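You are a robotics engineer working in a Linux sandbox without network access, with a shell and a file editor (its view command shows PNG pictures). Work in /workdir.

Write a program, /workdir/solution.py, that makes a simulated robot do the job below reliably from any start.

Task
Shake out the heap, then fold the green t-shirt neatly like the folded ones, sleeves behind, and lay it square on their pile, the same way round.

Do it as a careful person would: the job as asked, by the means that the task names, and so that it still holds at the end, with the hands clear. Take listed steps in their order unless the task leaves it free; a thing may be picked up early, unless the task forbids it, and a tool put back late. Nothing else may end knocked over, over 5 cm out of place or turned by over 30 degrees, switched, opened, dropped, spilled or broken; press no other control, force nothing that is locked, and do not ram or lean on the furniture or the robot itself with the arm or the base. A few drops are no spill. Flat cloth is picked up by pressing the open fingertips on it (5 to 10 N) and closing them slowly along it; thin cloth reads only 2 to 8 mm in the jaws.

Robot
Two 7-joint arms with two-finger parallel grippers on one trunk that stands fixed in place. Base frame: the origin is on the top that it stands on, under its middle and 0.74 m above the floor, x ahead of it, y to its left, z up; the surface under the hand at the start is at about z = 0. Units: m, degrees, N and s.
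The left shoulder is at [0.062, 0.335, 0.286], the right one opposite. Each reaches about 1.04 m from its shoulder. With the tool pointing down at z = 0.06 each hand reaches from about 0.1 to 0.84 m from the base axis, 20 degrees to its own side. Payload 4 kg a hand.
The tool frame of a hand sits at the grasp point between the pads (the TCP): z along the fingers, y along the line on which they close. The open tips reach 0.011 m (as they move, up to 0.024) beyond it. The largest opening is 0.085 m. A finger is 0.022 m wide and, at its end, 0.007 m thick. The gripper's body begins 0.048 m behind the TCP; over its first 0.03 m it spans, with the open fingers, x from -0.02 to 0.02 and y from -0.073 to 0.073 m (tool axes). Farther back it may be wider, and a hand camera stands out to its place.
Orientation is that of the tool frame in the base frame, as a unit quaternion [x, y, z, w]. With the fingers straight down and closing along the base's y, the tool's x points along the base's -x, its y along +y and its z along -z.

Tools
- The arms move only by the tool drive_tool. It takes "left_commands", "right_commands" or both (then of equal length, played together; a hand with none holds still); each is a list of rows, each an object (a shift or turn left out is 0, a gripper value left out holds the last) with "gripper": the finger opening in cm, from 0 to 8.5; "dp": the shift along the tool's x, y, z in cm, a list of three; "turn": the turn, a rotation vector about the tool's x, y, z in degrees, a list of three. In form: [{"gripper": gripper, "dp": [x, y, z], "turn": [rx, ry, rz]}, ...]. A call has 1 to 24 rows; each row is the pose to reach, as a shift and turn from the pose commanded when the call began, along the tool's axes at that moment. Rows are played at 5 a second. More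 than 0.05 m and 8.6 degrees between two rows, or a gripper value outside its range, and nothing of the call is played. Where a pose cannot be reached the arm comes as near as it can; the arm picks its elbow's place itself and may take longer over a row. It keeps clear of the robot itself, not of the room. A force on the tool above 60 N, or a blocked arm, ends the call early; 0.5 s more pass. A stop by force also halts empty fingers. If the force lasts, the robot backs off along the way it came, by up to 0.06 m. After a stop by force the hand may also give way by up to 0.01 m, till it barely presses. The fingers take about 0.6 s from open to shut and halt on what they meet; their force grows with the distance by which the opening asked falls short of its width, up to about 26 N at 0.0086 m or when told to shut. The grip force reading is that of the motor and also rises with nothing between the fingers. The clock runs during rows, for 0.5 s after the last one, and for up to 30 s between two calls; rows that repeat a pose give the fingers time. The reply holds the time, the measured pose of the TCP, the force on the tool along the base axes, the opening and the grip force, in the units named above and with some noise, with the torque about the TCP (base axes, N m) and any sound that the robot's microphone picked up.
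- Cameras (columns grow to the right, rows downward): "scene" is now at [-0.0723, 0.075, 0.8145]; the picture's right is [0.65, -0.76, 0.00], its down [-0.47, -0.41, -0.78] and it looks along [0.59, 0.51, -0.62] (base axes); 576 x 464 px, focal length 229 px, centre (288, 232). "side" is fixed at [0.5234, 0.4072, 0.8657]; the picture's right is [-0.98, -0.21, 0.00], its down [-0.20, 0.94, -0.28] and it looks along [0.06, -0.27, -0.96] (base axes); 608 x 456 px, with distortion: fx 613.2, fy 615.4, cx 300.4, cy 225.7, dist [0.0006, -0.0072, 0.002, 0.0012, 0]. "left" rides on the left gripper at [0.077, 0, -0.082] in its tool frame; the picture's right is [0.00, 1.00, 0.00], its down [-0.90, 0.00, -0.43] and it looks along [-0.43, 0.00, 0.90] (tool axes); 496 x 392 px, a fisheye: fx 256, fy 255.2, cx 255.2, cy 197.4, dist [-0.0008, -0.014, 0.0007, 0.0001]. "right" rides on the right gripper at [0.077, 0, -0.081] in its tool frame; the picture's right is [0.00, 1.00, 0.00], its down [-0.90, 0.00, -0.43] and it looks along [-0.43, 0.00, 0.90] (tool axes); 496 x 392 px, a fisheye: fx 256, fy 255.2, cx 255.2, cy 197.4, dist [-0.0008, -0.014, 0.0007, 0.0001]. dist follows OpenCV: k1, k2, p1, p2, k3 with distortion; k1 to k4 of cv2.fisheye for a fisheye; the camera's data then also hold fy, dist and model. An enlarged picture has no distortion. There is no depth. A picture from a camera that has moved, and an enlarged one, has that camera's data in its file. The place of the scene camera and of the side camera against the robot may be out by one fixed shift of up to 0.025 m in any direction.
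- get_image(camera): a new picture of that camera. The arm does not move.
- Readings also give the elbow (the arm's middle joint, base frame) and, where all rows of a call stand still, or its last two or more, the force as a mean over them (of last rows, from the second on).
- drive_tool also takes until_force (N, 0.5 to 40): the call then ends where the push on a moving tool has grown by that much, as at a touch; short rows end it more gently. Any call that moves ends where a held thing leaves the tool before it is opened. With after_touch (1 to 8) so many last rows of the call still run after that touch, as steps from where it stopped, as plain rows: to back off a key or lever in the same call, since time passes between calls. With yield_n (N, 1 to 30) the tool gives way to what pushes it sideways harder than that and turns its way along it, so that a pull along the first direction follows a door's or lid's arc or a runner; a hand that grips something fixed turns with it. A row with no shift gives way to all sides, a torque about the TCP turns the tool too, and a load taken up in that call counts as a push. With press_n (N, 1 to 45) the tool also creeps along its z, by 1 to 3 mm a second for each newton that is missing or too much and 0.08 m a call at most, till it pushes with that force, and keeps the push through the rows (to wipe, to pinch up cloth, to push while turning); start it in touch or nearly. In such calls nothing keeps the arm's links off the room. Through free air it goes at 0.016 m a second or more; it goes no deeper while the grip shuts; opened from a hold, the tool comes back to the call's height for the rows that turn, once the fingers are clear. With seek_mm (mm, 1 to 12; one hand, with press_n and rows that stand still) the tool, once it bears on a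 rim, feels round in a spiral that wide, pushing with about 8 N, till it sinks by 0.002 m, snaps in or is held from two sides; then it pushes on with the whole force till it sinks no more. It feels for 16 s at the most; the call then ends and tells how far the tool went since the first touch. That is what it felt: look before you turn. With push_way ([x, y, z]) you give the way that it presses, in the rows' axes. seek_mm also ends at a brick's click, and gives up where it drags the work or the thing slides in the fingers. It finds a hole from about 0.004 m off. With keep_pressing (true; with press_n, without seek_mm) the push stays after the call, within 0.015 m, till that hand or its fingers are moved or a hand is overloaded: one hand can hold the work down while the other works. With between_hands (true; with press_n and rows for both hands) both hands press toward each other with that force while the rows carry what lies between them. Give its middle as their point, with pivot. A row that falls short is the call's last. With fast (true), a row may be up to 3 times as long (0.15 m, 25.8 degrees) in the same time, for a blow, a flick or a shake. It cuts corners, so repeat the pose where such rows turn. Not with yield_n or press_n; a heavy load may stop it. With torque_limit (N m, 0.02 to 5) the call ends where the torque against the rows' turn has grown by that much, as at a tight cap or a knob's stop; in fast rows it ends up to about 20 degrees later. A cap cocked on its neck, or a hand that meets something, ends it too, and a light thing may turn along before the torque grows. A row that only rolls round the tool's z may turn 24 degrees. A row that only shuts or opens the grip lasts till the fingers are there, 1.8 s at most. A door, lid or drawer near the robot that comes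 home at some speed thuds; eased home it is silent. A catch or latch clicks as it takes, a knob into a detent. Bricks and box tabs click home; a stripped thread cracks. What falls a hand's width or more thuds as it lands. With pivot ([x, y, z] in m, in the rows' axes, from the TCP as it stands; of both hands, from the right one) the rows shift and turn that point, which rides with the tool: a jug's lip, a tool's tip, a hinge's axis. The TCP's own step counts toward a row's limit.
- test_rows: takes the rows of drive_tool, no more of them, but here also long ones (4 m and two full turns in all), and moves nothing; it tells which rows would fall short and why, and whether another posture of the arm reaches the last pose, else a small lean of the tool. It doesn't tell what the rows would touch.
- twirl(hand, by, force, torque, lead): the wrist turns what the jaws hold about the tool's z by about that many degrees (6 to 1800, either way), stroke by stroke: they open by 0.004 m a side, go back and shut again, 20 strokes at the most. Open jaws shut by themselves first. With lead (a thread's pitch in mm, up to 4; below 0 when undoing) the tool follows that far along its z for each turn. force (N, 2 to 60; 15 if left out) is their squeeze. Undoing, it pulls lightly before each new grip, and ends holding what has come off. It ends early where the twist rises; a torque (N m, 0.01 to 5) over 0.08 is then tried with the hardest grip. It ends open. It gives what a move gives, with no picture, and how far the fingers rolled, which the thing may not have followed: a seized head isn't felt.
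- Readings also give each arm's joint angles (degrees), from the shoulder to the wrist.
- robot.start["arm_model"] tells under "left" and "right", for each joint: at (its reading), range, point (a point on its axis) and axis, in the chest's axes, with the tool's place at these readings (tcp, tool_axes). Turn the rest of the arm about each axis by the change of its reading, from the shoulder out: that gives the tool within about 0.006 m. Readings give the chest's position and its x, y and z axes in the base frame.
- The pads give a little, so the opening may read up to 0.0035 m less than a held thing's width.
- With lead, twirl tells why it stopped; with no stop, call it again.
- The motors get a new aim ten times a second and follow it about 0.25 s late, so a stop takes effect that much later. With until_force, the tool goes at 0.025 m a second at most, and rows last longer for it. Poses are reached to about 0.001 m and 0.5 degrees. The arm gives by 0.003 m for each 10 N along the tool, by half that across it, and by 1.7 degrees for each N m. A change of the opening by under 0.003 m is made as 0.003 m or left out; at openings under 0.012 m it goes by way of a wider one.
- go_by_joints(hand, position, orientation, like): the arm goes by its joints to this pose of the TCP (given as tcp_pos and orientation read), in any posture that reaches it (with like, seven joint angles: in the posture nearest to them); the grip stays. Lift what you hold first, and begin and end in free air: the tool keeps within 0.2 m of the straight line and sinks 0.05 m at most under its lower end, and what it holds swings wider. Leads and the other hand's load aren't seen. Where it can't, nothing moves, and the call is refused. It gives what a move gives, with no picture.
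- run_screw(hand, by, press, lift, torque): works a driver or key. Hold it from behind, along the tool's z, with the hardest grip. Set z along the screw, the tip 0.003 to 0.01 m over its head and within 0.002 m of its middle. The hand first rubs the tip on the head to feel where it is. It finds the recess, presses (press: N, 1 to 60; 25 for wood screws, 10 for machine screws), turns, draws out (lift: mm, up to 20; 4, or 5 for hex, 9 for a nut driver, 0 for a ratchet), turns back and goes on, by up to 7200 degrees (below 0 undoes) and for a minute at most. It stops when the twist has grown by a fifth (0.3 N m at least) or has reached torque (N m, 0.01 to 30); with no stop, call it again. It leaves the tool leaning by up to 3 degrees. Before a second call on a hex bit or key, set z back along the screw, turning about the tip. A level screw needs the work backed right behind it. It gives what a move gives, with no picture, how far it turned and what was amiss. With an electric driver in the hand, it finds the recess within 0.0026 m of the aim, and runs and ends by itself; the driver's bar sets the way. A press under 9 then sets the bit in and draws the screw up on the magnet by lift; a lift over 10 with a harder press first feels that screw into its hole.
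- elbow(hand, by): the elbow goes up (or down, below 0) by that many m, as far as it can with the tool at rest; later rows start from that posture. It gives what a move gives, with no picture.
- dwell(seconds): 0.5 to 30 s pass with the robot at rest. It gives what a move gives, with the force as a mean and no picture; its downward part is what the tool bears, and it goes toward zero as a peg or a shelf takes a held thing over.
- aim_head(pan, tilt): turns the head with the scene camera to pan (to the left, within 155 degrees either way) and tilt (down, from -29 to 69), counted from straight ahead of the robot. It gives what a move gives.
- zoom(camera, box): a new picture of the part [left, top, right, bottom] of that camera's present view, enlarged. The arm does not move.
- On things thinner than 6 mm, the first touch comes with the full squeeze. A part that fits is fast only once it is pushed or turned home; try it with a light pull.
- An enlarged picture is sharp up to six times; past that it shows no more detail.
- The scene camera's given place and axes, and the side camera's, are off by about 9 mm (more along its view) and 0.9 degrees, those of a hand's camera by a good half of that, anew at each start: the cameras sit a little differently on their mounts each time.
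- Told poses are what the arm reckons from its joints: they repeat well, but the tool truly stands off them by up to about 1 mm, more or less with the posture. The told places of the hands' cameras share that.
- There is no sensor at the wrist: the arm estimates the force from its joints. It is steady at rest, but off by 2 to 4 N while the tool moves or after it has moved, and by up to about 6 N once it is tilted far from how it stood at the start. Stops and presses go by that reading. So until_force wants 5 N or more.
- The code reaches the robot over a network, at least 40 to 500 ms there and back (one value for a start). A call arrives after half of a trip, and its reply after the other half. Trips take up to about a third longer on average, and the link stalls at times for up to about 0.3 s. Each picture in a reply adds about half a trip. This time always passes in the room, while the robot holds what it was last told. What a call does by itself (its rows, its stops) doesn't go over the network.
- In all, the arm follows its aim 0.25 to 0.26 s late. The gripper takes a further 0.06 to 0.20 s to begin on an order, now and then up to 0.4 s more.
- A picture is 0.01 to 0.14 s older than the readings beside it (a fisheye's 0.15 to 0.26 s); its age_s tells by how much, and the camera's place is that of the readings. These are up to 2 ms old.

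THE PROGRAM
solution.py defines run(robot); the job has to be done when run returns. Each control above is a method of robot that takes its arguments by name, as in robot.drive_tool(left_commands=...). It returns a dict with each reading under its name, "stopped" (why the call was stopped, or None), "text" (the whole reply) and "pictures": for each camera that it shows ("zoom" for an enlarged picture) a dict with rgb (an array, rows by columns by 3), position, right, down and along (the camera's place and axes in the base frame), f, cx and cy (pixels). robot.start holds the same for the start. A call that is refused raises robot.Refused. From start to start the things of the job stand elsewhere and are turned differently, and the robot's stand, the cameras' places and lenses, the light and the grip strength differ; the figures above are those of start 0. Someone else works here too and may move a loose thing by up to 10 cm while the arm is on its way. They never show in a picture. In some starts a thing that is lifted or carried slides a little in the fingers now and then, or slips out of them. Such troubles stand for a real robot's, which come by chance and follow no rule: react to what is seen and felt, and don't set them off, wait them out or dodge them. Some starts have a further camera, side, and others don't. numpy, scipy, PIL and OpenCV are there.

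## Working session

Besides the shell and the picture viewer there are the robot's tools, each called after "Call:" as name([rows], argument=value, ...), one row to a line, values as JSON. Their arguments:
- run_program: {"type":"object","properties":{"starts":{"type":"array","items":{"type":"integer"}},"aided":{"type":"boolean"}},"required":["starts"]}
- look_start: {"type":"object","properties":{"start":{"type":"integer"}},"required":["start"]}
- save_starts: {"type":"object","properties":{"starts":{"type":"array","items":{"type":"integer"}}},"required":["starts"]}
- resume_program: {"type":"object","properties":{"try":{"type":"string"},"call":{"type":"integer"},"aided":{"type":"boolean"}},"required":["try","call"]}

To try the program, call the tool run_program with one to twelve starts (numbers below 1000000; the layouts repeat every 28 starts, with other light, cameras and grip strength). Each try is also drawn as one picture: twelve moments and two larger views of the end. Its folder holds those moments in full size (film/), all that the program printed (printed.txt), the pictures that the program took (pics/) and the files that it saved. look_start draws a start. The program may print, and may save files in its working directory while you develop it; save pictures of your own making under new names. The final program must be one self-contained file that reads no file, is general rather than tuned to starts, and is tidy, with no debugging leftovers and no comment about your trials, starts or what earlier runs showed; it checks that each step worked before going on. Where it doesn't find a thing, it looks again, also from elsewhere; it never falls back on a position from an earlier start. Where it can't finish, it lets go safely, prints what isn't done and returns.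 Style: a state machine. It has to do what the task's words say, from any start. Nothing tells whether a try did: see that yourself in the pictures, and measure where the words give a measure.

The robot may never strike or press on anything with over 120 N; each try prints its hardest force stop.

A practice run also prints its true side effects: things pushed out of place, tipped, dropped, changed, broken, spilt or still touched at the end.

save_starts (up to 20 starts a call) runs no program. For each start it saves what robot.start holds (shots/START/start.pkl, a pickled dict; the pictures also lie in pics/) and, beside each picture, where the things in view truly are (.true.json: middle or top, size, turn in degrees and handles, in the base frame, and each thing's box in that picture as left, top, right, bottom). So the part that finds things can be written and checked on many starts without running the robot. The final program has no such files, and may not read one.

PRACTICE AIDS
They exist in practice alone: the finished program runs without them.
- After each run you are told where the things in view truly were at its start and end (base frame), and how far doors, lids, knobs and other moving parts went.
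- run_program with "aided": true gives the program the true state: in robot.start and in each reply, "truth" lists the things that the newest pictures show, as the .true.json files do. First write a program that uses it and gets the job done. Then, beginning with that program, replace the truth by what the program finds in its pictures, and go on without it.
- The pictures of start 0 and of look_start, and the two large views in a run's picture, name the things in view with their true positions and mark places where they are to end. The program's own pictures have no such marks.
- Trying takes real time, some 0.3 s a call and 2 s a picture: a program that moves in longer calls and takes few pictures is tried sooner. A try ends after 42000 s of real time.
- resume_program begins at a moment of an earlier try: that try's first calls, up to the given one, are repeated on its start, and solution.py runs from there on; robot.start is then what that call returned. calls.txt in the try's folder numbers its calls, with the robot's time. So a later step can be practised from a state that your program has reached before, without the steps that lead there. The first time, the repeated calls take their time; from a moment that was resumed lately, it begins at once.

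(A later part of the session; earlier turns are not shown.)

```bash
cd /workdir && cat src/f_job.py src/g_dbg.py
```

```text
from e_hands import *  #CUT
# ---------------------------------------------------------------- The job

LOOKOUTS = np.array([(0.42, 0.46), (0.55, 0.25), (0.3, 0.6)])
FOLD_HALF, PINCH_DRAG = 0.09, 0.016
MOST_TRIES = {'survey': 3, 'fetch': 6, 'shake_out': 7, 'spread': 9, 'fold_side': 10, 'fold_hem': 5,
              'fetch_tray': 5, 'stack': 6, 'return_tray': 6}
MOST_TROUBLES = 12


class Job:
    """The state machine. A state does one step and returns the next state.

    The `inspect` states look at what the last step left and choose the next one; after any trouble
    the hands put down what they hold and the last of them looks again.
    """

    def __init__(self, robot):
        self.rig = Rig(robot)
        self.hands = Hands(self.rig)
        self.tries, self.check = collections.Counter(), self.survey
        self.eye = self.table = self.bench = None
        self.tray = self.tray_home = self.pile_on_tray = None
        self.where = self.outline = self.shirt = self.axis = self.pack = self.pack_goal = self.tray_goal = None
        self.held_at, self.folded, self.turned_over = [], set(), False
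        self.deeper, self.aim_off, self.error = 0.0, np.zeros(3), np.zeros(3)
        self.undone = 'the shirt is not folded and not on the pile'
        self.v = variants(self)  #DBG

    def run(self):
        state = self.survey
        while state:
            name = state.__name__
            self.tries[name] += 1
            log('STATE', name, self.rig.last['clock'])  #DBG
            if self.tries[name] > MOST_TRIES.get(name, 60) or self.tries['troubles'] > MOST_TROUBLES:
                break
            try:
                state = state()
            except Failed as trouble:
                print(f'{name}: {trouble}')
                log('FAILED', name, trouble)  #DBG
                self.tries['troubles'] += 1
                self.deeper = min(self.deeper + 0.005, 0.012) if self.hands.taken else self.deeper
                self.attempt(self.hands.put_back)
                state = self.check
            state = self.v.cut(name, state)  #DBG
        if self.tray_home and self.tray_is_away():
            self.attempt(self.return_tray)
            self.undone = '; '.join(filter(None, (self.undone, 'the tray may not be back in its place')))
        self.attempt(lambda: self.rig.travel({h: parked(h) for h in HANDS}))
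        print(f'Not done: {self.undone}.' if self.undone else 'The shirt lies folded on the pile.')
        print('clock', self.rig.last['clock'], {k: v for k, v in self.tries.items() if k in MOST_TRIES})  #DBG

    def attempt(self, step):
        """Try a step; if it fails, open the hands where they are."""
        try:
            step()
        except Failed as trouble:
            print(trouble)
            log('FAILED attempt', trouble)  #DBG
            self.hands.taken = {}
            self.rig.play({h: [shifted(self.rig.pose(h), grip=0.04)] for h in HANDS})

    # Looking

    def look_round(self, turn):
        """Pictures of the whole table from the head and from both hands."""
        rig, spot = self.rig, LOOKOUTS[turn % len(LOOKOUTS)]
        views = [rig.picture('scene')]
        rig.travel({h: rig.view_pose(h, spot * [1, SIDE[h]], 0.6) for h in sorted(HANDS, key=lambda h: -SIDE[h] * rig.tcp(h)[1])})
        return views + [rig.picture(camera) for camera in ('scene', *HANDS)]

    def look_at(self, place, half, height, **how):
        rig, other = self.rig, OTHER[self.eye]
        rig.travel({other: parked(other), self.eye: rig.view_pose(self.eye, place, height, **how)})
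        return rig.close_up(self.eye, place, half)

    def see_shirt(self, half=0.3, z=0.004):
        for turn in range(4):
            self.outline = Outline.of_shirt(self.look_at(self.where, half, 0.52 + 0.03 * turn), self.where, z)
            log('LOOK', self.check.__name__, 'call', self.rig.n, 'area', self.outline.area, self.outline.whole)  #DBG
            place = self.outline.centre if self.outline.area > 0.004 else find_green(self.look_round(turn))
            self.where, half = self.where if place is None else place, 0.36
            if self.outline.whole:
                return self.outline
        raise Failed('the shirt is not in sight as a whole')

    def place_tray(self, tray):
        self.tray = tray.moved(turn=180 * (abs(wrap(tray.up - self.tray.up)) > 90))
        self.bench = self.table is not None and Bench(self.table, self.tray)

    def see_tray(self):
        """Look at the tray from above and, where the pile's top shirt shows, note how that lies on it."""
        for turn in range(4):
            view = self.look_at(self.tray.origin, 0.25 + 0.05 * turn, 0.48 + 0.04 * turn)
            fit, tray = fit_tray(view)
            log('TRAY call', self.rig.n, fit, tray.origin, tray.up)  #DBG
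            if fit > 0.6:
                shift = norm(tray.origin - self.tray.origin)
                self.place_tray(tray)
                if shift < 0.05:
                    break
            elif turn:
                self.place_tray(max(map(find_tray, self.look_round(turn)), key=lambda f: f[0])[1])
        else:
            raise Failed('the tray is not in sight')
        fit, pile = find_pile(view, self.tray.origin)
        log('PILE', fit, pile and np.array(self.tray.offset_to(pile)))  #DBG
        if fit > 0.8 or (fit > 0.65 and not self.pile_on_tray):
            self.tray.up += 180 * (abs(wrap(pile.up - self.tray.up)) > 90)
            self.pile_on_tray = self.tray.offset_to(pile)
        return view

    def glance_at_tray(self):
        """Follow the tray if it has been moved; returns whether it shows from where the hand is."""
        fit, tray = fit_tray(self.rig.picture(self.eye))
        log('GLANCE call', self.rig.n, fit, self.tray.local(tray.origin), wrap(2 * (tray.up - self.tray.up)) / 2)  #DBG
        if fit > 0.6 and norm(tray.origin - self.tray.origin) > 0.015:
            self.place_tray(tray)
        return fit > 0.6

    def pile(self):
        return self.tray.moved(*self.pile_on_tray)

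    def tray_is_away(self):
        x, y, turn = self.tray_home.offset_to(self.tray)
        return math.hypot(x, y) > 0.015 or abs(turn) > 6

    def survey(self):
        views = self.look_round(self.tries['survey'] - 1)
        self.tray = max(map(find_tray, views), key=lambda f: f[0])[1]
        self.where = find_green(views)
        self.eye = 'left' if self.tray.origin[1] > 0 else 'right'
        views.append(self.see_tray())
        if self.where is None or not self.pile_on_tray:
            raise Failed('the green shirt or the pile is not in sight')
        self.table = find_table(views, [self.tray.origin, self.where], self.tray.up)
        self.place_tray(self.tray)
        log('TABLE', self.table.ravel(), 'green', self.where)  #DBG
        self.rig.call('aim_head', pan=float(np.clip(angle_of(self.tray.origin) * 0.5, -30, 35)), tilt=52)  #DBG
        return self.inspect

    def calibrate(self):
        """Look at the shirt with the wrist turned both ways, to find how the camera truly sits."""
        az, pics = bearing(self.eye, self.where), [self.outline.view.pic]
        for roll in (-110, 110):
            view = self.look_at(self.where, 0.33, 0.52, rolls=(roll,), aside=0.05 * unit(az + roll))
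            if Outline.of_shirt(view, self.where, 0.004).whole:
                pics.append(view.pic)
        self.rig.fix[self.eye] = camera_fix(pics, 0.005)
        self.see_tray()
        return self.inspect

    # Opening the shirt out

    def inspect(self):
        self.check, self.folded, self.turned_over = self.inspect, set(), False
        self.undone = 'the shirt is not folded and not on the pile'
        self.shirt = shirt = Shirt(self.see_shirt())
        if not self.glance_at_tray():
            self.see_tray()
        if self.bench.room(self.where) < -0.05 and norm(self.where - self.tray.origin) < 0.15:
            return self.fetch
        if self.tray_home:
            return self.return_tray
        if not (self.held_at and shirt.shows_hem):
            return self.shake_out if pair_room(*self.tip_bites().values()) > 0.004 else self.fetch
        if self.eye not in self.rig.fix:
            return self.calibrate
        if shirt.lies_open and not shirt.face_up:
            bites = [shared_out(self.side_bites(shirt.axis, side)) for side in (-1, 1)]
            room = min(fold_room(shirt.axis) + 0.01, *[self.bench.room(b.at) - 0.01 for pair in bites for b in pair.values()])
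            log('ready', shirt.smooth, 'room', room, fold_room(shirt.axis))  #DBG
            self.tries['open'] += 1
            if (shirt.smooth and room > -0.005 * self.tries['open']) or self.tries['open'] > 2:
                self.axis = shirt.axis
                return self.fold_side
        return self.spread

    def tip_bites(self):
        """Two tips of the crumpled shirt, other than the two by which it was last shaken."""
        pairs = self.outline.tips()
        new = [p for p in pairs if not self.held_at or max(norm(self.held_at[-1] - tip).min() for tip, _ in p) > 0.09]
        return shared_out([Bite(tip, inward, 0.04, floor=self.bench.floor(tip + 0.04 * unit(inward))) for tip, inward in (new or pairs)[0]])

    def fetch(self):
        """Drag the shirt by one tip to where both hands reach it."""
        hand, bite, to, trailing = self.bench.drag_target(list(self.tip_bites().values()))
        turn = wrap(angle_of(trailing - to) - bite.inward)
        heading = headings_for({hand: bite}, [({hand: to}, turn)])[hand]
        self.hands.pinch({hand: bite}, {hand: heading}, self.outline)
        self.rig.move({hand: [within_reach(hand, xy, z, heading + share * turn)
                              for xy, z, share in ((bite.at, 0.065, 0), (to, 0.065, 1), (to, 0.01, 1))]}, 0.2)
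        self.hands.let_go(angle_of(to - trailing))
        self.where = (to + trailing) / 2
        self.v.expect(Frame(to, angle_of(trailing - to)).world(mirrored([(0, -0.02), (0.08, norm(trailing - to) / 2), (0, norm(trailing - to) + 0.02)])))  #DBG
        return self.inspect

    def shake_out(self):
        """Lift the shirt by two tips, draw it taut, shake it and lay it down."""
        bites, hang = self.tip_bites(), 0.36 if self.held_at else 0.29

        def score(end):
            hands, cloth = self.bench.lay_room(end, 0.44, hang, HUNG_BY_TIPS * [1, hang / 0.29])
            hem = either_way((end.up, end.world((0.15, hang)), end.world((-0.15, hang))))
            return rating(np.minimum(hands, hem - 0.01), cloth - 0.02)

        value, end = best_spot(score)
        log('PLAN shake', value, end.origin, end.up)  #DBG
        if value < -0.1:
            raise Failed('there is no room to shake the shirt out')
        carry = Carry(self.hands, bites, self.outline, end, -1, min(0.3, norm(bites['left'].at - bites['right'].at) + 0.1), hang)
        carry.lift()
        carry.stretch(0.47)
        carry.shake()
        carry.lay(0.01)
        self.where = end.world((0, hang / 2))
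        self.held_at.append(end.world([(-carry.span / 2, 0), (carry.span / 2, 0)]))
        self.v.expect(end.world(mirrored([(0, 0.29), (0.161, 0.29), (0.155, 0.05), (0.21, 0.03), (0.2, -0.01), (0, 0)])), self.v.start % 3 == 0)  #DBG
        return self.inspect

    def corner_bites(self, foot, inset, deep, thick=0.0):
        """Bites across the edge at y = 0 of the frame, near its two corners, by their side."""
        bites = {}
        for side in (-1, 1):
            x = self.outline.side(foot, side, 0.015, 0.04) - side * inset
            edge = foot.world((x, self.outline.foot(foot, x)))
            bites[side] = Bite(edge, foot.up, deep + self.deeper, thick, self.bench.floor(edge + deep * unit(foot.up)))
        return bites

    def spread(self):
        """Lift the shirt by its hem, shake it and lay it open; which hand takes which corner decides which face is up.

        Where the hands can't take the corners so that it lands face down, it is laid crosswise, where they can.
        """
        corners = self.corner_bites(self.shirt.hem, 0.014, 0.024)
        rooms = {side: pair_room(corners[side], corners[-side]) for side in (-1, 1)}
        wanted = {True: 1, False: -1, None: max(rooms, key=rooms.get)}[self.shirt.face_up]
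        if max(rooms.values()) < -0.004:
            return self.fetch
        final = rooms[wanted] > -0.004
        side, span = wanted if final else -wanted, norm(corners[1].at - corners[-1].at) + 0.004

        def score(end):
            hands, cloth = self.bench.lay_room(end, span, 0.41, LYING_OPEN)
            if final:
                return rating(np.minimum(hands, fold_room(end.moved(0, -0.02))), cloth)
            a, b = end.world((0.15, -0.01)), end.world((-0.15, -0.01))
            return rating(np.minimum(hands, both_reach((end.up, a, b), (end.up, b, a)) - 0.015),
                          np.minimum.reduce([cloth + 0.05, self.bench.room(a) - 0.03, self.bench.room(b) - 0.03]))

        value, end = best_spot(score)
        log('PLAN', 'final' if final else 'swap', value, end.origin, end.up, 'side', side, 'span', span, 'rooms', np.array(self.bench.lay_room(end, span, 0.41, LYING_OPEN)), fold_room(end.moved(0, -0.02)))  #DBG
        if value < -0.2:
            raise Failed('there is no room to spread the shirt')
        carry = Carry(self.hands, {'left': corners[side], 'right': corners[-side]}, self.outline, end, -1, span, 0.41)
        carry.lift()
        carry.shake()
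        carry.lay(0.008, self.v.spread_sweep)
        self.where = end.world((0, 0.2))
        self.v.expect(end.moved(0, -0.02).world(FLAT), flip=side > 0, open=True)  #DBG
        return self.inspect

    # Folding

    def side_bites(self, axis, side):
        """Bites at the hem's corner and at the sleeve on one side, as far as they still stick out."""
        outline, length, across = self.outline, self.shirt.length, axis.up + 90 * side
        x = outline.side(axis, side, 0.015, 0.04)
        local = axis.local(outline.points)
        local = local[(local[:, 1] > length - 0.2) & (local[:, 1] < length - 0.04)]
        tip = local[(side * local[:, 0] + 0.25 * local[:, 1]).argmax()] if len(local) else (0.0, 0.0)
        edges = ((x, outline.foot(axis, x - side * 0.02) + 0.014), 0.025), ((tip[0], tip[1] - 0.004), 0.034)
        return [Bite(axis.world(edge), across, deep + self.deeper) for edge, deep in edges if side * edge[0] > FOLD_HALF + 0.035]

    def fold_side(self):
        """Fold one side with its sleeve onto the back."""
        self.check, axis = self.inspect_strip, self.axis
        sides = [s for s in (-1, 1) if self.side_bites(axis, s)]
        side = max(sides, key=lambda s: (s in self.folded, axis.world((s, 0))[0]))
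        bites, half = shared_out(self.side_bites(axis, side)), FOLD_HALF
        if len(sides) == 1:
            half -= np.clip(0.6 * (abs(self.outline.side(axis, -side, 0.05, 0.36)) - PILE_SIZE[0] / 2), -0.008, 0.008)
        heights = {h: 0.009 if axis.local(b.at)[1] < 0.1 else 0.014 for h, b in bites.items()}
        log('FOLD side', side, 'half', half, {h: axis.local(b.grip) for h, b in bites.items()})  #DBG
        self.hands.fold(bites, self.outline, axis.world((side * half, 0)), axis.up + 90 * side, heights, self.v.side_sweep)
        self.folded.add(side)
        self.axis = axis.moved(side * PINCH_DRAG)
        self.v.expect(self.axis.world(np.clip(FLAT, [-0.094 if -1 in self.folded else -1, -1], [0.094 if 1 in self.folded else 1, 1])))  #DBG
        return self.inspect_strip

    def inspect_strip(self):
        self.check, outline, length = self.inspect_strip, self.see_shirt(), self.shirt.length
        neck = NECK_LINE + [0, length]
        unfolded = np.isin(np.sign(HEM_LINE[:, 0]), list(self.folded), invert=True)
        was = self.axis  #DBG
        self.axis = axis = outline.settle(self.axis, np.vstack([neck, HEM_LINE[unfolded | (np.abs(HEM_LINE[:, 0]) < 0.06)]]), 0.004)
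        steps = np.linspace(0.04, length - 0.06, 12)
        widths = outline.ends(axis, 0, 1, steps) - outline.ends(axis, 0, -1, steps)
        log('STRIP shift', np.array(was.offset_to(axis)), 'neck', outline.match(axis, neck, 0.008), 'edges', np.array([outline.ends(axis, 0, s, steps) for s in (-1, 1)]), 'widths', widths)  #DBG
        if outline.match(axis, neck, 0.008) < 0.5 or abs(outline.foot(axis, 0.0, 0.05)) > 0.04:
            return self.inspect
        if any(self.side_bites(axis, side) for side in (-1, 1)):
            return self.fold_side
        if np.abs(widths - PILE_SIZE[0]).max() > 0.04 and self.tries['shake_out'] < 3:
            return self.inspect
        self.axis = outline.centred(axis, 0.04, length - 0.06)
        return self.fold_hem

    def fold_hem(self):
        """Fold the hem up to the shoulders."""
        axis, length = self.axis, self.shirt.length
        corners = self.corner_bites(axis, 0.016, 0.027, thick=0.003)
        line = axis.world((0, length - PILE_SIZE[1] - 0.01))
        self.hands.fold({'left': corners[-1], 'right': corners[1]}, self.outline, line, axis.up,
                        {h: 0.02 for h in HANDS}, 0.03, widen=self.v.hem_widen)
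        self.where = axis.world((0, length - PILE_SIZE[1] / 2 - PINCH_DRAG))
        self.v.expect(Frame(self.where, axis.up).world(PILE_LINE))  #DBG
        return self.inspect_pack

    # Stacking

    def pack_bites(self):
        """Bites at the folded edge, for hands that will lay the shirt face up."""
        corners = self.corner_bites(self.pack.fold, 0.02, self.v.pack_deep, thick=0.005)
        side = 1 if self.turned_over else -1
        return {'left': corners[side], 'right': corners[-side]}

    def inspect_pack(self):
        self.check, self.undone = self.inspect_pack, 'the folded shirt is not on the pile'
        self.see_tray()
        self.pack = pack = Pack(self.see_shirt(0.22, 0.012), self.axis.up)
        if pack.length > 0.33 or (max(pack.misfit, pack.stray) > 0.035 and self.tries['shake_out'] < 3):
            return self.inspect
        self.pack_goal, self.tray_goal = self.bench.stacking_plan(self.eye, pack.fold)
        if self.pack_goal and self.tries['draw_pack'] < 2:
            return self.draw_pack
        return self.fetch_tray if self.tray_goal and not self.pack_goal else self.stack

    def draw_pack(self):
        """Draw the pack out of the tray's way."""
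        bites, fold = self.pack_bites(), self.pack.fold.moved(0, 0.01)
        span = norm(bites['left'].at - bites['right'].at)
        Carry(self.hands, bites, self.outline, self.pack_goal.moved(0, 0.025), -1, span, 0.0).draw(fold, self.v.draw_sweep)
        self.axis = self.pack_goal
        self.where = self.axis.world((0, self.pack.length / 2))
        self.v.expect(Frame(self.where, self.axis.up).world(PILE_LINE))  #DBG
        return self.inspect_pack

    def fetch_tray(self):
        """Slide the tray to where both hands reach over the pile."""
        self.tray_home = self.tray_home or self.tray
        self.hands.slide_tray(self.eye, self.tray, self.tray_goal)
        self.place_tray(self.tray_goal)
        self.v.tray(self.tray_goal)  #DBG
        return self.check

    def stack(self):
        """Lift the pack by its folded edge and lay it, collar first and face up, on the pile."""
        self.v.next_lay()  #DBG
        bites, tab = self.pack_bites(), self.v.pack_deep + self.deeper
        aim_off = self.aim_off - 0.6 * np.clip(self.error, [-0.02, -0.02, -6], [0.02, 0.02, 6])

        def end():
            return self.pile().moved(*aim_off).moved(0, tab + 0.003 - self.pack.length / 2)

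        span = norm(bites['left'].at - bites['right'].at) + self.v.pack_widen
        carry = Carry(self.hands, bites, self.outline, end(), 1, span, self.pack.length - tab, self.v.pack_drag, PILE_TOP)
        carry.lift()
        peek(self.rig, carry.now[:2], 'hung', 0.15)  #DBG
        self.glance_at_tray()
        carry.end = end()
        carry.lay(self.v.pack_height, self.v.pack_sweep)
        self.turned_over, self.aim_off = True, aim_off
        self.v.expect(self.pile().world(PILE_LINE))  #DBG
        return self.inspect_stack

    def inspect_stack(self):
        self.check, self.undone = self.inspect_stack, 'the shirt does not lie neatly on the pile'
        self.outline = Outline.of_shirt(self.see_tray(), self.tray.origin, PILE_TOP + 0.012)
        log('LOOK inspect_stack call', self.rig.n)  #DBG
        self.where = self.outline.centre
        if not self.outline.whole:
            return self.inspect
        self.pack = pack = Pack(self.outline, self.pile().up)
        self.error = error = np.array(self.pile().offset_to(pack.middle))
        beyond = np.abs(error[:2]) + np.abs([pack.width, pack.length] - np.array(PILE_SIZE)) / 2 + 0.1 * np.radians(abs(error[2]))
        log('STACK error', error, 'beyond', beyond, 'aim_off', self.aim_off)  #DBG
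        neat = beyond.max() < 0.018 and pack.misfit < 0.023 and pack.stray < 0.015
        self.undone = None if neat else self.undone
        within = not self.tries['return_tray'] and self.tries['stack'] < 3
        log('RESULT', self.v.start, 'lay', self.v.lays, self.v.now, 'err', error, 'size', pack.width, pack.length, 'stray', pack.stray, 'fill', pack.filled, 'neat', neat, 'call', self.rig.n)  #DBG
        if within and (not neat or self.v.again()):
            self.tray_goal = pair_room(*self.pack_bites().values()) < 0 and self.bench.restacking_plan(self.eye)
            return self.fetch_tray if self.tray_goal else self.stack
        return self.return_tray if self.tray_home and self.tray_is_away() else None

    def return_tray(self):
        """Slide the tray back to where it stood."""
        if self.tray_is_away():
            self.hands.slide_tray(self.eye, self.tray, self.tray_home)
            self.place_tray(self.tray_home)
            self.v.tray(self.tray_home)  #DBG
        else:
            self.tray_home = None
        return self.check


def run(robot):
    Job(robot).run()
from f_job import *  #CUT
FLAT = mirrored([(0.161, 0), (0.161, 0.26), (0.205, 0.243), (0.247, 0.322), (0.132, 0.39), (0.064, 0.424), (0.052, 0.438), (0.03, 0.43), (0, 0.427)][::-1])
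MODE = 'full'
class variants:
    def __init__(s, job):
        s.job, s.robot = job, job.rig.robot; s.fake = type(s.robot).__name__ == 'Fake3'
        m = re.search(r'(\d+)$', os.getcwd()); s.start = int(m.group(1)) if m else 0
        s.rng = np.random.default_rng(s.start); s.lays = 0; s.now = None
        s.spread_sweep, s.side_sweep, s.hem_widen, s.draw_sweep = 0.015, 0.012, 0.003, 0.015
        s.pack_deep, s.pack_widen, s.pack_drag, s.pack_height, s.pack_sweep = 0.034, 0.004, 0.05, 0.012, 0.0
    def expect(s, poly, up=None, flip=False, open=False):
        if s.fake: s.robot.expect(poly, up, flip, open)
    def tray(s, goal):
        if s.fake: s.robot.move_tray(goal)
    def next_lay(s):
        s.lays += 1; c = s.rng.choice
        s.now = s.pack_deep, s.pack_drag, s.pack_height, s.pack_sweep, s.pack_widen = [float(x) for x in (c([0.027, 0.036]), c([0.03, 0.06]), c([0.008, 0.016]), c([0, 0.025]), c([0.0, 0.008]))]
    def again(s): return MODE == 'again' and s.lays < 2
    def cut(s, name, state): return state
def peek(rig, xy, tag, z=0.05):
    v = rig.picture('scene'); uv = v.pixels(xy, z)
    try: rig.call('zoom', camera='scene', box=[int(a) for a in (*np.maximum(uv - 60, 0), *np.minimum(uv + 60, v.rgb.shape[1::-1]))]); log('PEEK', tag, 'call', rig.n)
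    except Failed: pass
    if tag == 'held': [(rig.picture(h), log('PEEK', tag + h[0], 'call', rig.n)) for h in HANDS]
```

```bash
cd /workdir && cat src/c_rig.py
```

```text
from b_cloth import *  #CUT
# ---------------------------------------------------------------- The arms

HANDS = ('left', 'right')
SIDE = {'left': 1.0, 'right': -1.0}
OTHER = {'left': 'right', 'right': 'left'}
SHOULDER_HEIGHT, UPPER_ARM, FOREARM, HAND_LENGTH, TCP_TO_TIP = 0.286, 0.421, 0.314, 0.333, 0.024
FINGERS_DOWN = Rot.from_quat([1, 0, 0, 0])
HOVER, WIDE_OPEN, MOST_TWIST = 0.16, 0.085, 160


def shoulder(hand):
    return np.array([0.06, 0.33 * SIDE[hand]])


def bearing(hand, xy):
    return angle_of(xy - shoulder(hand))


def facing(left, right):
    """The direction in which two hands face together."""
    return wrap(angle_of(left - right) - 90)


def pose(xy, z, heading, lean=(0.0, 0.0), grip=np.nan):
    """Place of the fingertips, direction of the tool's x, lean of the fingers from the vertical, opening."""
    return np.array([xy[0], xy[1], z, heading, lean[0], lean[1], grip], float)


def shifted(p, xy=(0.0, 0.0), z=0.0, grip=np.nan):
    return pose(p[:2] + xy, p[2] + z, p[3], p[4:6], grip)


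def parked(hand):
    return pose(shoulder(hand) + 0.45 * unit(30 * SIDE[hand]), 0.28, 0.0)


def orientation(p):
    return Rot.from_rotvec([p[5], -p[4], 0], degrees=True) * Rot.from_euler('z', p[3], degrees=True) * FINGERS_DOWN


def tcp_of(p):
    return p[:3] - orientation(p).apply([0, 0, TCP_TO_TIP])


def wrist_over(xy, lean):
    return xy - HAND_LENGTH * np.radians(lean) * np.sinc(norm(lean) / 180)[..., None]


def reach_margin(hand, xy, z, lean):
    """How much room the arm has, elbow up, with its fingertips at this place and lean."""
    wrist = wrist_over(xy, lean)
    arm, line = wrist - shoulder(hand), xy - shoulder(hand)
    r, h = norm(arm) + 1e-9, z + HAND_LENGTH * np.cos(np.radians(norm(lean))) - SHOULDER_HEIGHT
    d, rise = np.hypot(r, h), np.degrees(np.arctan2(h, r))

    def corner(near, far):
        return np.degrees(np.arccos(np.clip((near ** 2 + d * d - far ** 2) / (2 * near * d), -1, 1)))

    shoulder_bend = 90 - rise - corner(UPPER_ARM, FOREARM)
    wrist_bend = 90 + rise - corner(FOREARM, UPPER_ARM) - (lean * arm).sum(-1) / r
    body = [np.minimum(norm(p) - 0.125, norm(p - shoulder(OTHER[hand])) - 0.18) for p in np.broadcast_arrays(wrist, xy)]
    ahead = (arm * line).sum(-1) / (norm(line) + 1e-9)
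    return np.minimum.reduce([0.727 - d, d - 0.245, ahead - 0.17, (114 - wrist_bend) * 0.004, (shoulder_bend + 5) * 0.002, *body])


def least_lean(hand, xy, z, lean=(0.0, 0.0), most=56):
    """The lean with no more added along the arm than its reach asks for, and the room that is left then."""
    extra = np.array(sorted(np.arange(-16, most + 1, 2.0), key=abs))
    away = unit(bearing(hand, xy))
    rooms = reach_margin(hand, xy, z, np.multiply.outer(extra, away) + lean)
    best = (np.minimum(rooms, 0.012).T - 0.0001 * np.arange(len(extra))).T.argmax(0)
    return extra[best][..., None] * away + lean, rooms.max(0)


def within_reach(hand, xy, z, heading, lean=(0.0, 0.0), grip=np.nan):
    return pose(xy, z, heading, least_lean(hand, np.asarray(xy), z, lean)[0], grip)


def arms_apart(left, right):
    """The room between the two arms, seen from above; below zero where they would meet or cross."""
    gaps, crosses = [], []
    for hand, own, other in (('left', left, right), ('right', right, left)):
        arm, to = own - shoulder(hand), other - shoulder(hand)
        share = np.clip((arm * to).sum(-1) / (norm(arm) ** 2 + 1e-9), 0, 1)
        gaps.append(norm(to - share[..., None] * arm))
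        crosses.append(SIDE[hand] * (arm[..., 0] * to[..., 1] - arm[..., 1] * to[..., 0]) > 0)
    return np.where(crosses[0] & crosses[1], -1, 1) * np.minimum(*gaps) - 0.1


class Rig:
    """The robot's arms and cameras."""

    def __init__(self, robot):
        self.robot, self.last = robot, robot.start
        self.heading = {h: 0.0 for h in HANDS}
        self.fix = {}
        self.n = 0  #DBG

    def call(self, name, **args):
        t = time.time()  #DBG
        try:
            reply = getattr(self.robot, name)(**args)
        except self.robot.Refused as refusal:
            log('  refused', name, args if name != 'drive_tool' else '', refusal)  #DBG
            raise Failed(f'{name} was refused: {refusal}') from None
        if 'left_tcp_pos' in reply:
            self.last = reply
        self.n += 1  #DBG
        with open('log.jsonl', 'a') as f: f.write(json.dumps({'n': self.n, 'name': name, 'kw': args, 'real': time.time() - t, 'rep': {k: v for k, v in reply.items() if k != 'pictures'}}, default=str) + '\n')  #DBG
        log('  #%d %s real %.0f clock %s %s' % (self.n, name, time.time() - t, reply.get('clock'), reply.get('stopped') or ''), {k: v for k, v in args.items() if 'commands' not in k and name == 'drive_tool'} or '')  #DBG
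        [log('       ', h[0], len(args.get(h + '_commands', [])), reply[h + '_tcp_pos'], 'F', reply[h + '_force'], 'w', reply[h + '_grip_width'], reply[h + '_finger_force'], [int(a) for a in reply[h + '_joint angles']]) for h in HANDS if h + '_commands' in args or args.get('hand') == h]  #DBG
        return reply

    def tcp(self, hand):
        return np.array(self.last[hand + '_tcp_pos'], float)

    def turn_of(self, hand):
        return Rot.from_quat(self.last[hand + '_orientation'])

    def opening(self, hand):
        return self.last[hand + '_grip_width']

    def pose(self, hand):
        turn = self.turn_of(hand)
        z = turn.apply([0, 0, 1])
        lean = math.degrees(math.acos(np.clip(-z[2], -1, 1))) * unit(angle_of(z))
        x = (Rot.from_rotvec([-lean[1], lean[0], 0], degrees=True) * turn).apply([1, 0, 0])
        self.heading[hand] += wrap(angle_of(x) - self.heading[hand])
        tip = self.tcp(hand) + TCP_TO_TIP * z
        return pose(tip, tip[2], self.heading[hand], lean)

    def off(self, hand, p):
        """How far a hand is from a pose, ten degrees counting as about 0.02 m."""
        return norm(tcp_of(p) - self.tcp(hand)) + 0.1 * (orientation(p).inv() * self.turn_of(hand)).magnitude()

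    def play(self, rows, **options):
        """Play equally long lists of poses, one for each row; returns why it stopped, if it did."""
        count = len(next(iter(rows.values())))
        size = math.ceil(count / math.ceil(count / 24))
        for first in range(0, count, size):
            part, commands = {h: poses[first:first + size] for h, poses in rows.items()}, {}
            for hand, poses in part.items():
                back, origin = self.turn_of(hand).inv(), self.tcp(hand)
                commands[hand + '_commands'] = [
                    {'dp': (back.apply(tcp_of(p) - origin) * 100).tolist(),
                     'turn': (back * orientation(p)).as_rotvec(degrees=True).tolist(),
                     **({} if np.isnan(p[6]) else {'gripper': float(p[6] * 100)})} for p in poses]
            stopped = self.call('drive_tool', **commands, **options)['stopped']
            for hand, poses in part.items():
                self.heading[hand] = min(poses, key=lambda p: self.off(hand, p))[3]
                if self.off(hand, poses[-1]) > 0.025 and 'press_n' not in options:
                    stopped = stopped or f'the {hand} arm fell short'
            if stopped:
                return stopped
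        return None

    def rows(self, goals, speed, rest=0):
        """Rows that take the hands through their goals together, at this speed in m/s."""
        goals = {h: np.atleast_2d(g) for h, g in goals.items()}
        now, rows = {h: self.pose(h) for h in goals}, {h: [] for h in goals}
        step, turn = speed / 5, 22.0 if speed > 0.23 else 7.6
        for k in range(max(len(g) for g in goals.values())):
            aim = {h: g[min(k, len(g) - 1)] for h, g in goals.items()}
            count = max(max(norm(aim[h][:3] - now[h][:3]) / step, norm(aim[h][3:6] - now[h][3:6]) / turn, 0.5) for h in goals)
            for share, h in itertools.product(np.linspace(0, 1, math.ceil(count) + 1)[1:], goals):
                rows[h].append(np.append(now[h][:6] + share * (aim[h][:6] - now[h][:6]), aim[h][6]))
            now = aim
        return {h: r + r[-1:] * rest for h, r in rows.items()}

    def move(self, goals, speed=0.22, rest=0):
        stopped = self.play(self.rows(goals, speed, rest), fast=speed > 0.23)
        if stopped:
            raise Failed(stopped)

    def feel(self, goals, force):
        """Go slowly to the goals, or till a hand meets this force."""
        self.play(self.rows(goals, 0.05), until_force=force)

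    def travel(self, goals):
        """Take empty hands to their goals one after the other, elbows up and the last joints inside their range."""
        low = {h: p for h, p in ((h, self.pose(h)) for h in HANDS) if p[2] < HOVER - 0.01}
        if low:
            self.move({h: [within_reach(h, p[:2], z, p[3], p[4:6], grip) for z, grip in ((HOVER - 0.01, np.nan), (HOVER, WIDE_OPEN))]
                       for h, p in low.items()}, 0.4)
        for hand, goal in goals.items():
            if self.off(hand, goal) > 0.005:
                side, az = SIDE[hand], float(bearing(hand, wrist_over(goal[:2], goal[4:6])))
                try:
                    self.call('go_by_joints', hand=hand, position=tcp_of(goal).tolist(),
                              orientation=orientation(goal).as_quat().tolist(),
                              like=[-az * side, 25, 0, 85, 0, 70, float(wrap(az - goal[3]) * side)])
                except Failed:
                    self.move({hand: goal})
                self.heading[hand] = goal[3]
                if self.off(hand, goal) > 0.025:
                    raise Failed(f'the {hand} arm did not arrive')

    def picture(self, camera):
        return View(self.call('get_image', camera=camera)['pictures'][camera], self.fix.get(camera))

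    def mount(self, hand):
        """The place and axes of a hand's camera in the tool's frame."""
        start = self.robot.start
        view, tool = View(start['pictures'][hand]), Rot.from_quat(start[hand + '_orientation']).as_matrix()
        return tool.T @ (view.at - start[hand + '_tcp_pos']), tool.T @ view.axes

    def close_up(self, hand, centre, half):
        """An enlarged picture of a round patch of the table."""
        (offset, axes), tool = self.mount(hand), self.turn_of(hand).as_matrix()
        view = View({**self.robot.start['pictures'][hand], 'position': self.tcp(hand) + tool @ offset,
                     **dict(zip(('right', 'down', 'along'), (tool @ axes).T))})
        uv = view.pixels(centre + half * unit(np.arange(0, 360, 30)), 0.02)
        box = np.clip([uv.min(0), uv.max(0)], 0, view.rgb.shape[1::-1]).ravel().round().astype(int).tolist()
        return View(self.call('zoom', camera=hand, box=box)['pictures']['zoom'], self.fix.get(hand))

    def view_pose(self, hand, target, height, rolls=(0, 45, -45, 90, -90, 130, -130), aside=(0.0, 0.0)):
        """A pose from which the hand's camera looks as steeply as it can on the target, clear of the fingers."""
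        az, options = bearing(hand, target), []
        eye_in_tool = self.mount(hand)[0] - [0, 0, TCP_TO_TIP]
        for slant, roll in itertools.product(np.arange(-30, 46, 3), rolls):
            eye = target + aside - height * math.tan(math.radians(slant)) * unit(az)
            ray = math.degrees(math.atan2(norm(target - eye), height)) * unit(angle_of(target - eye))
            p = pose((0, 0), 0, az + roll, ray + 7 * unit(az + roll))
            p[:3] = np.append(eye, height) - orientation(p).apply(eye_in_tool)
            room = min(reach_margin(hand, p[:2], p[2], p[4:6]), 0.015)
            options.append((abs(slant) + 0.06 * abs(roll) - 3000 * room, p))
        return min(options, key=lambda o: o[0])[1]
```

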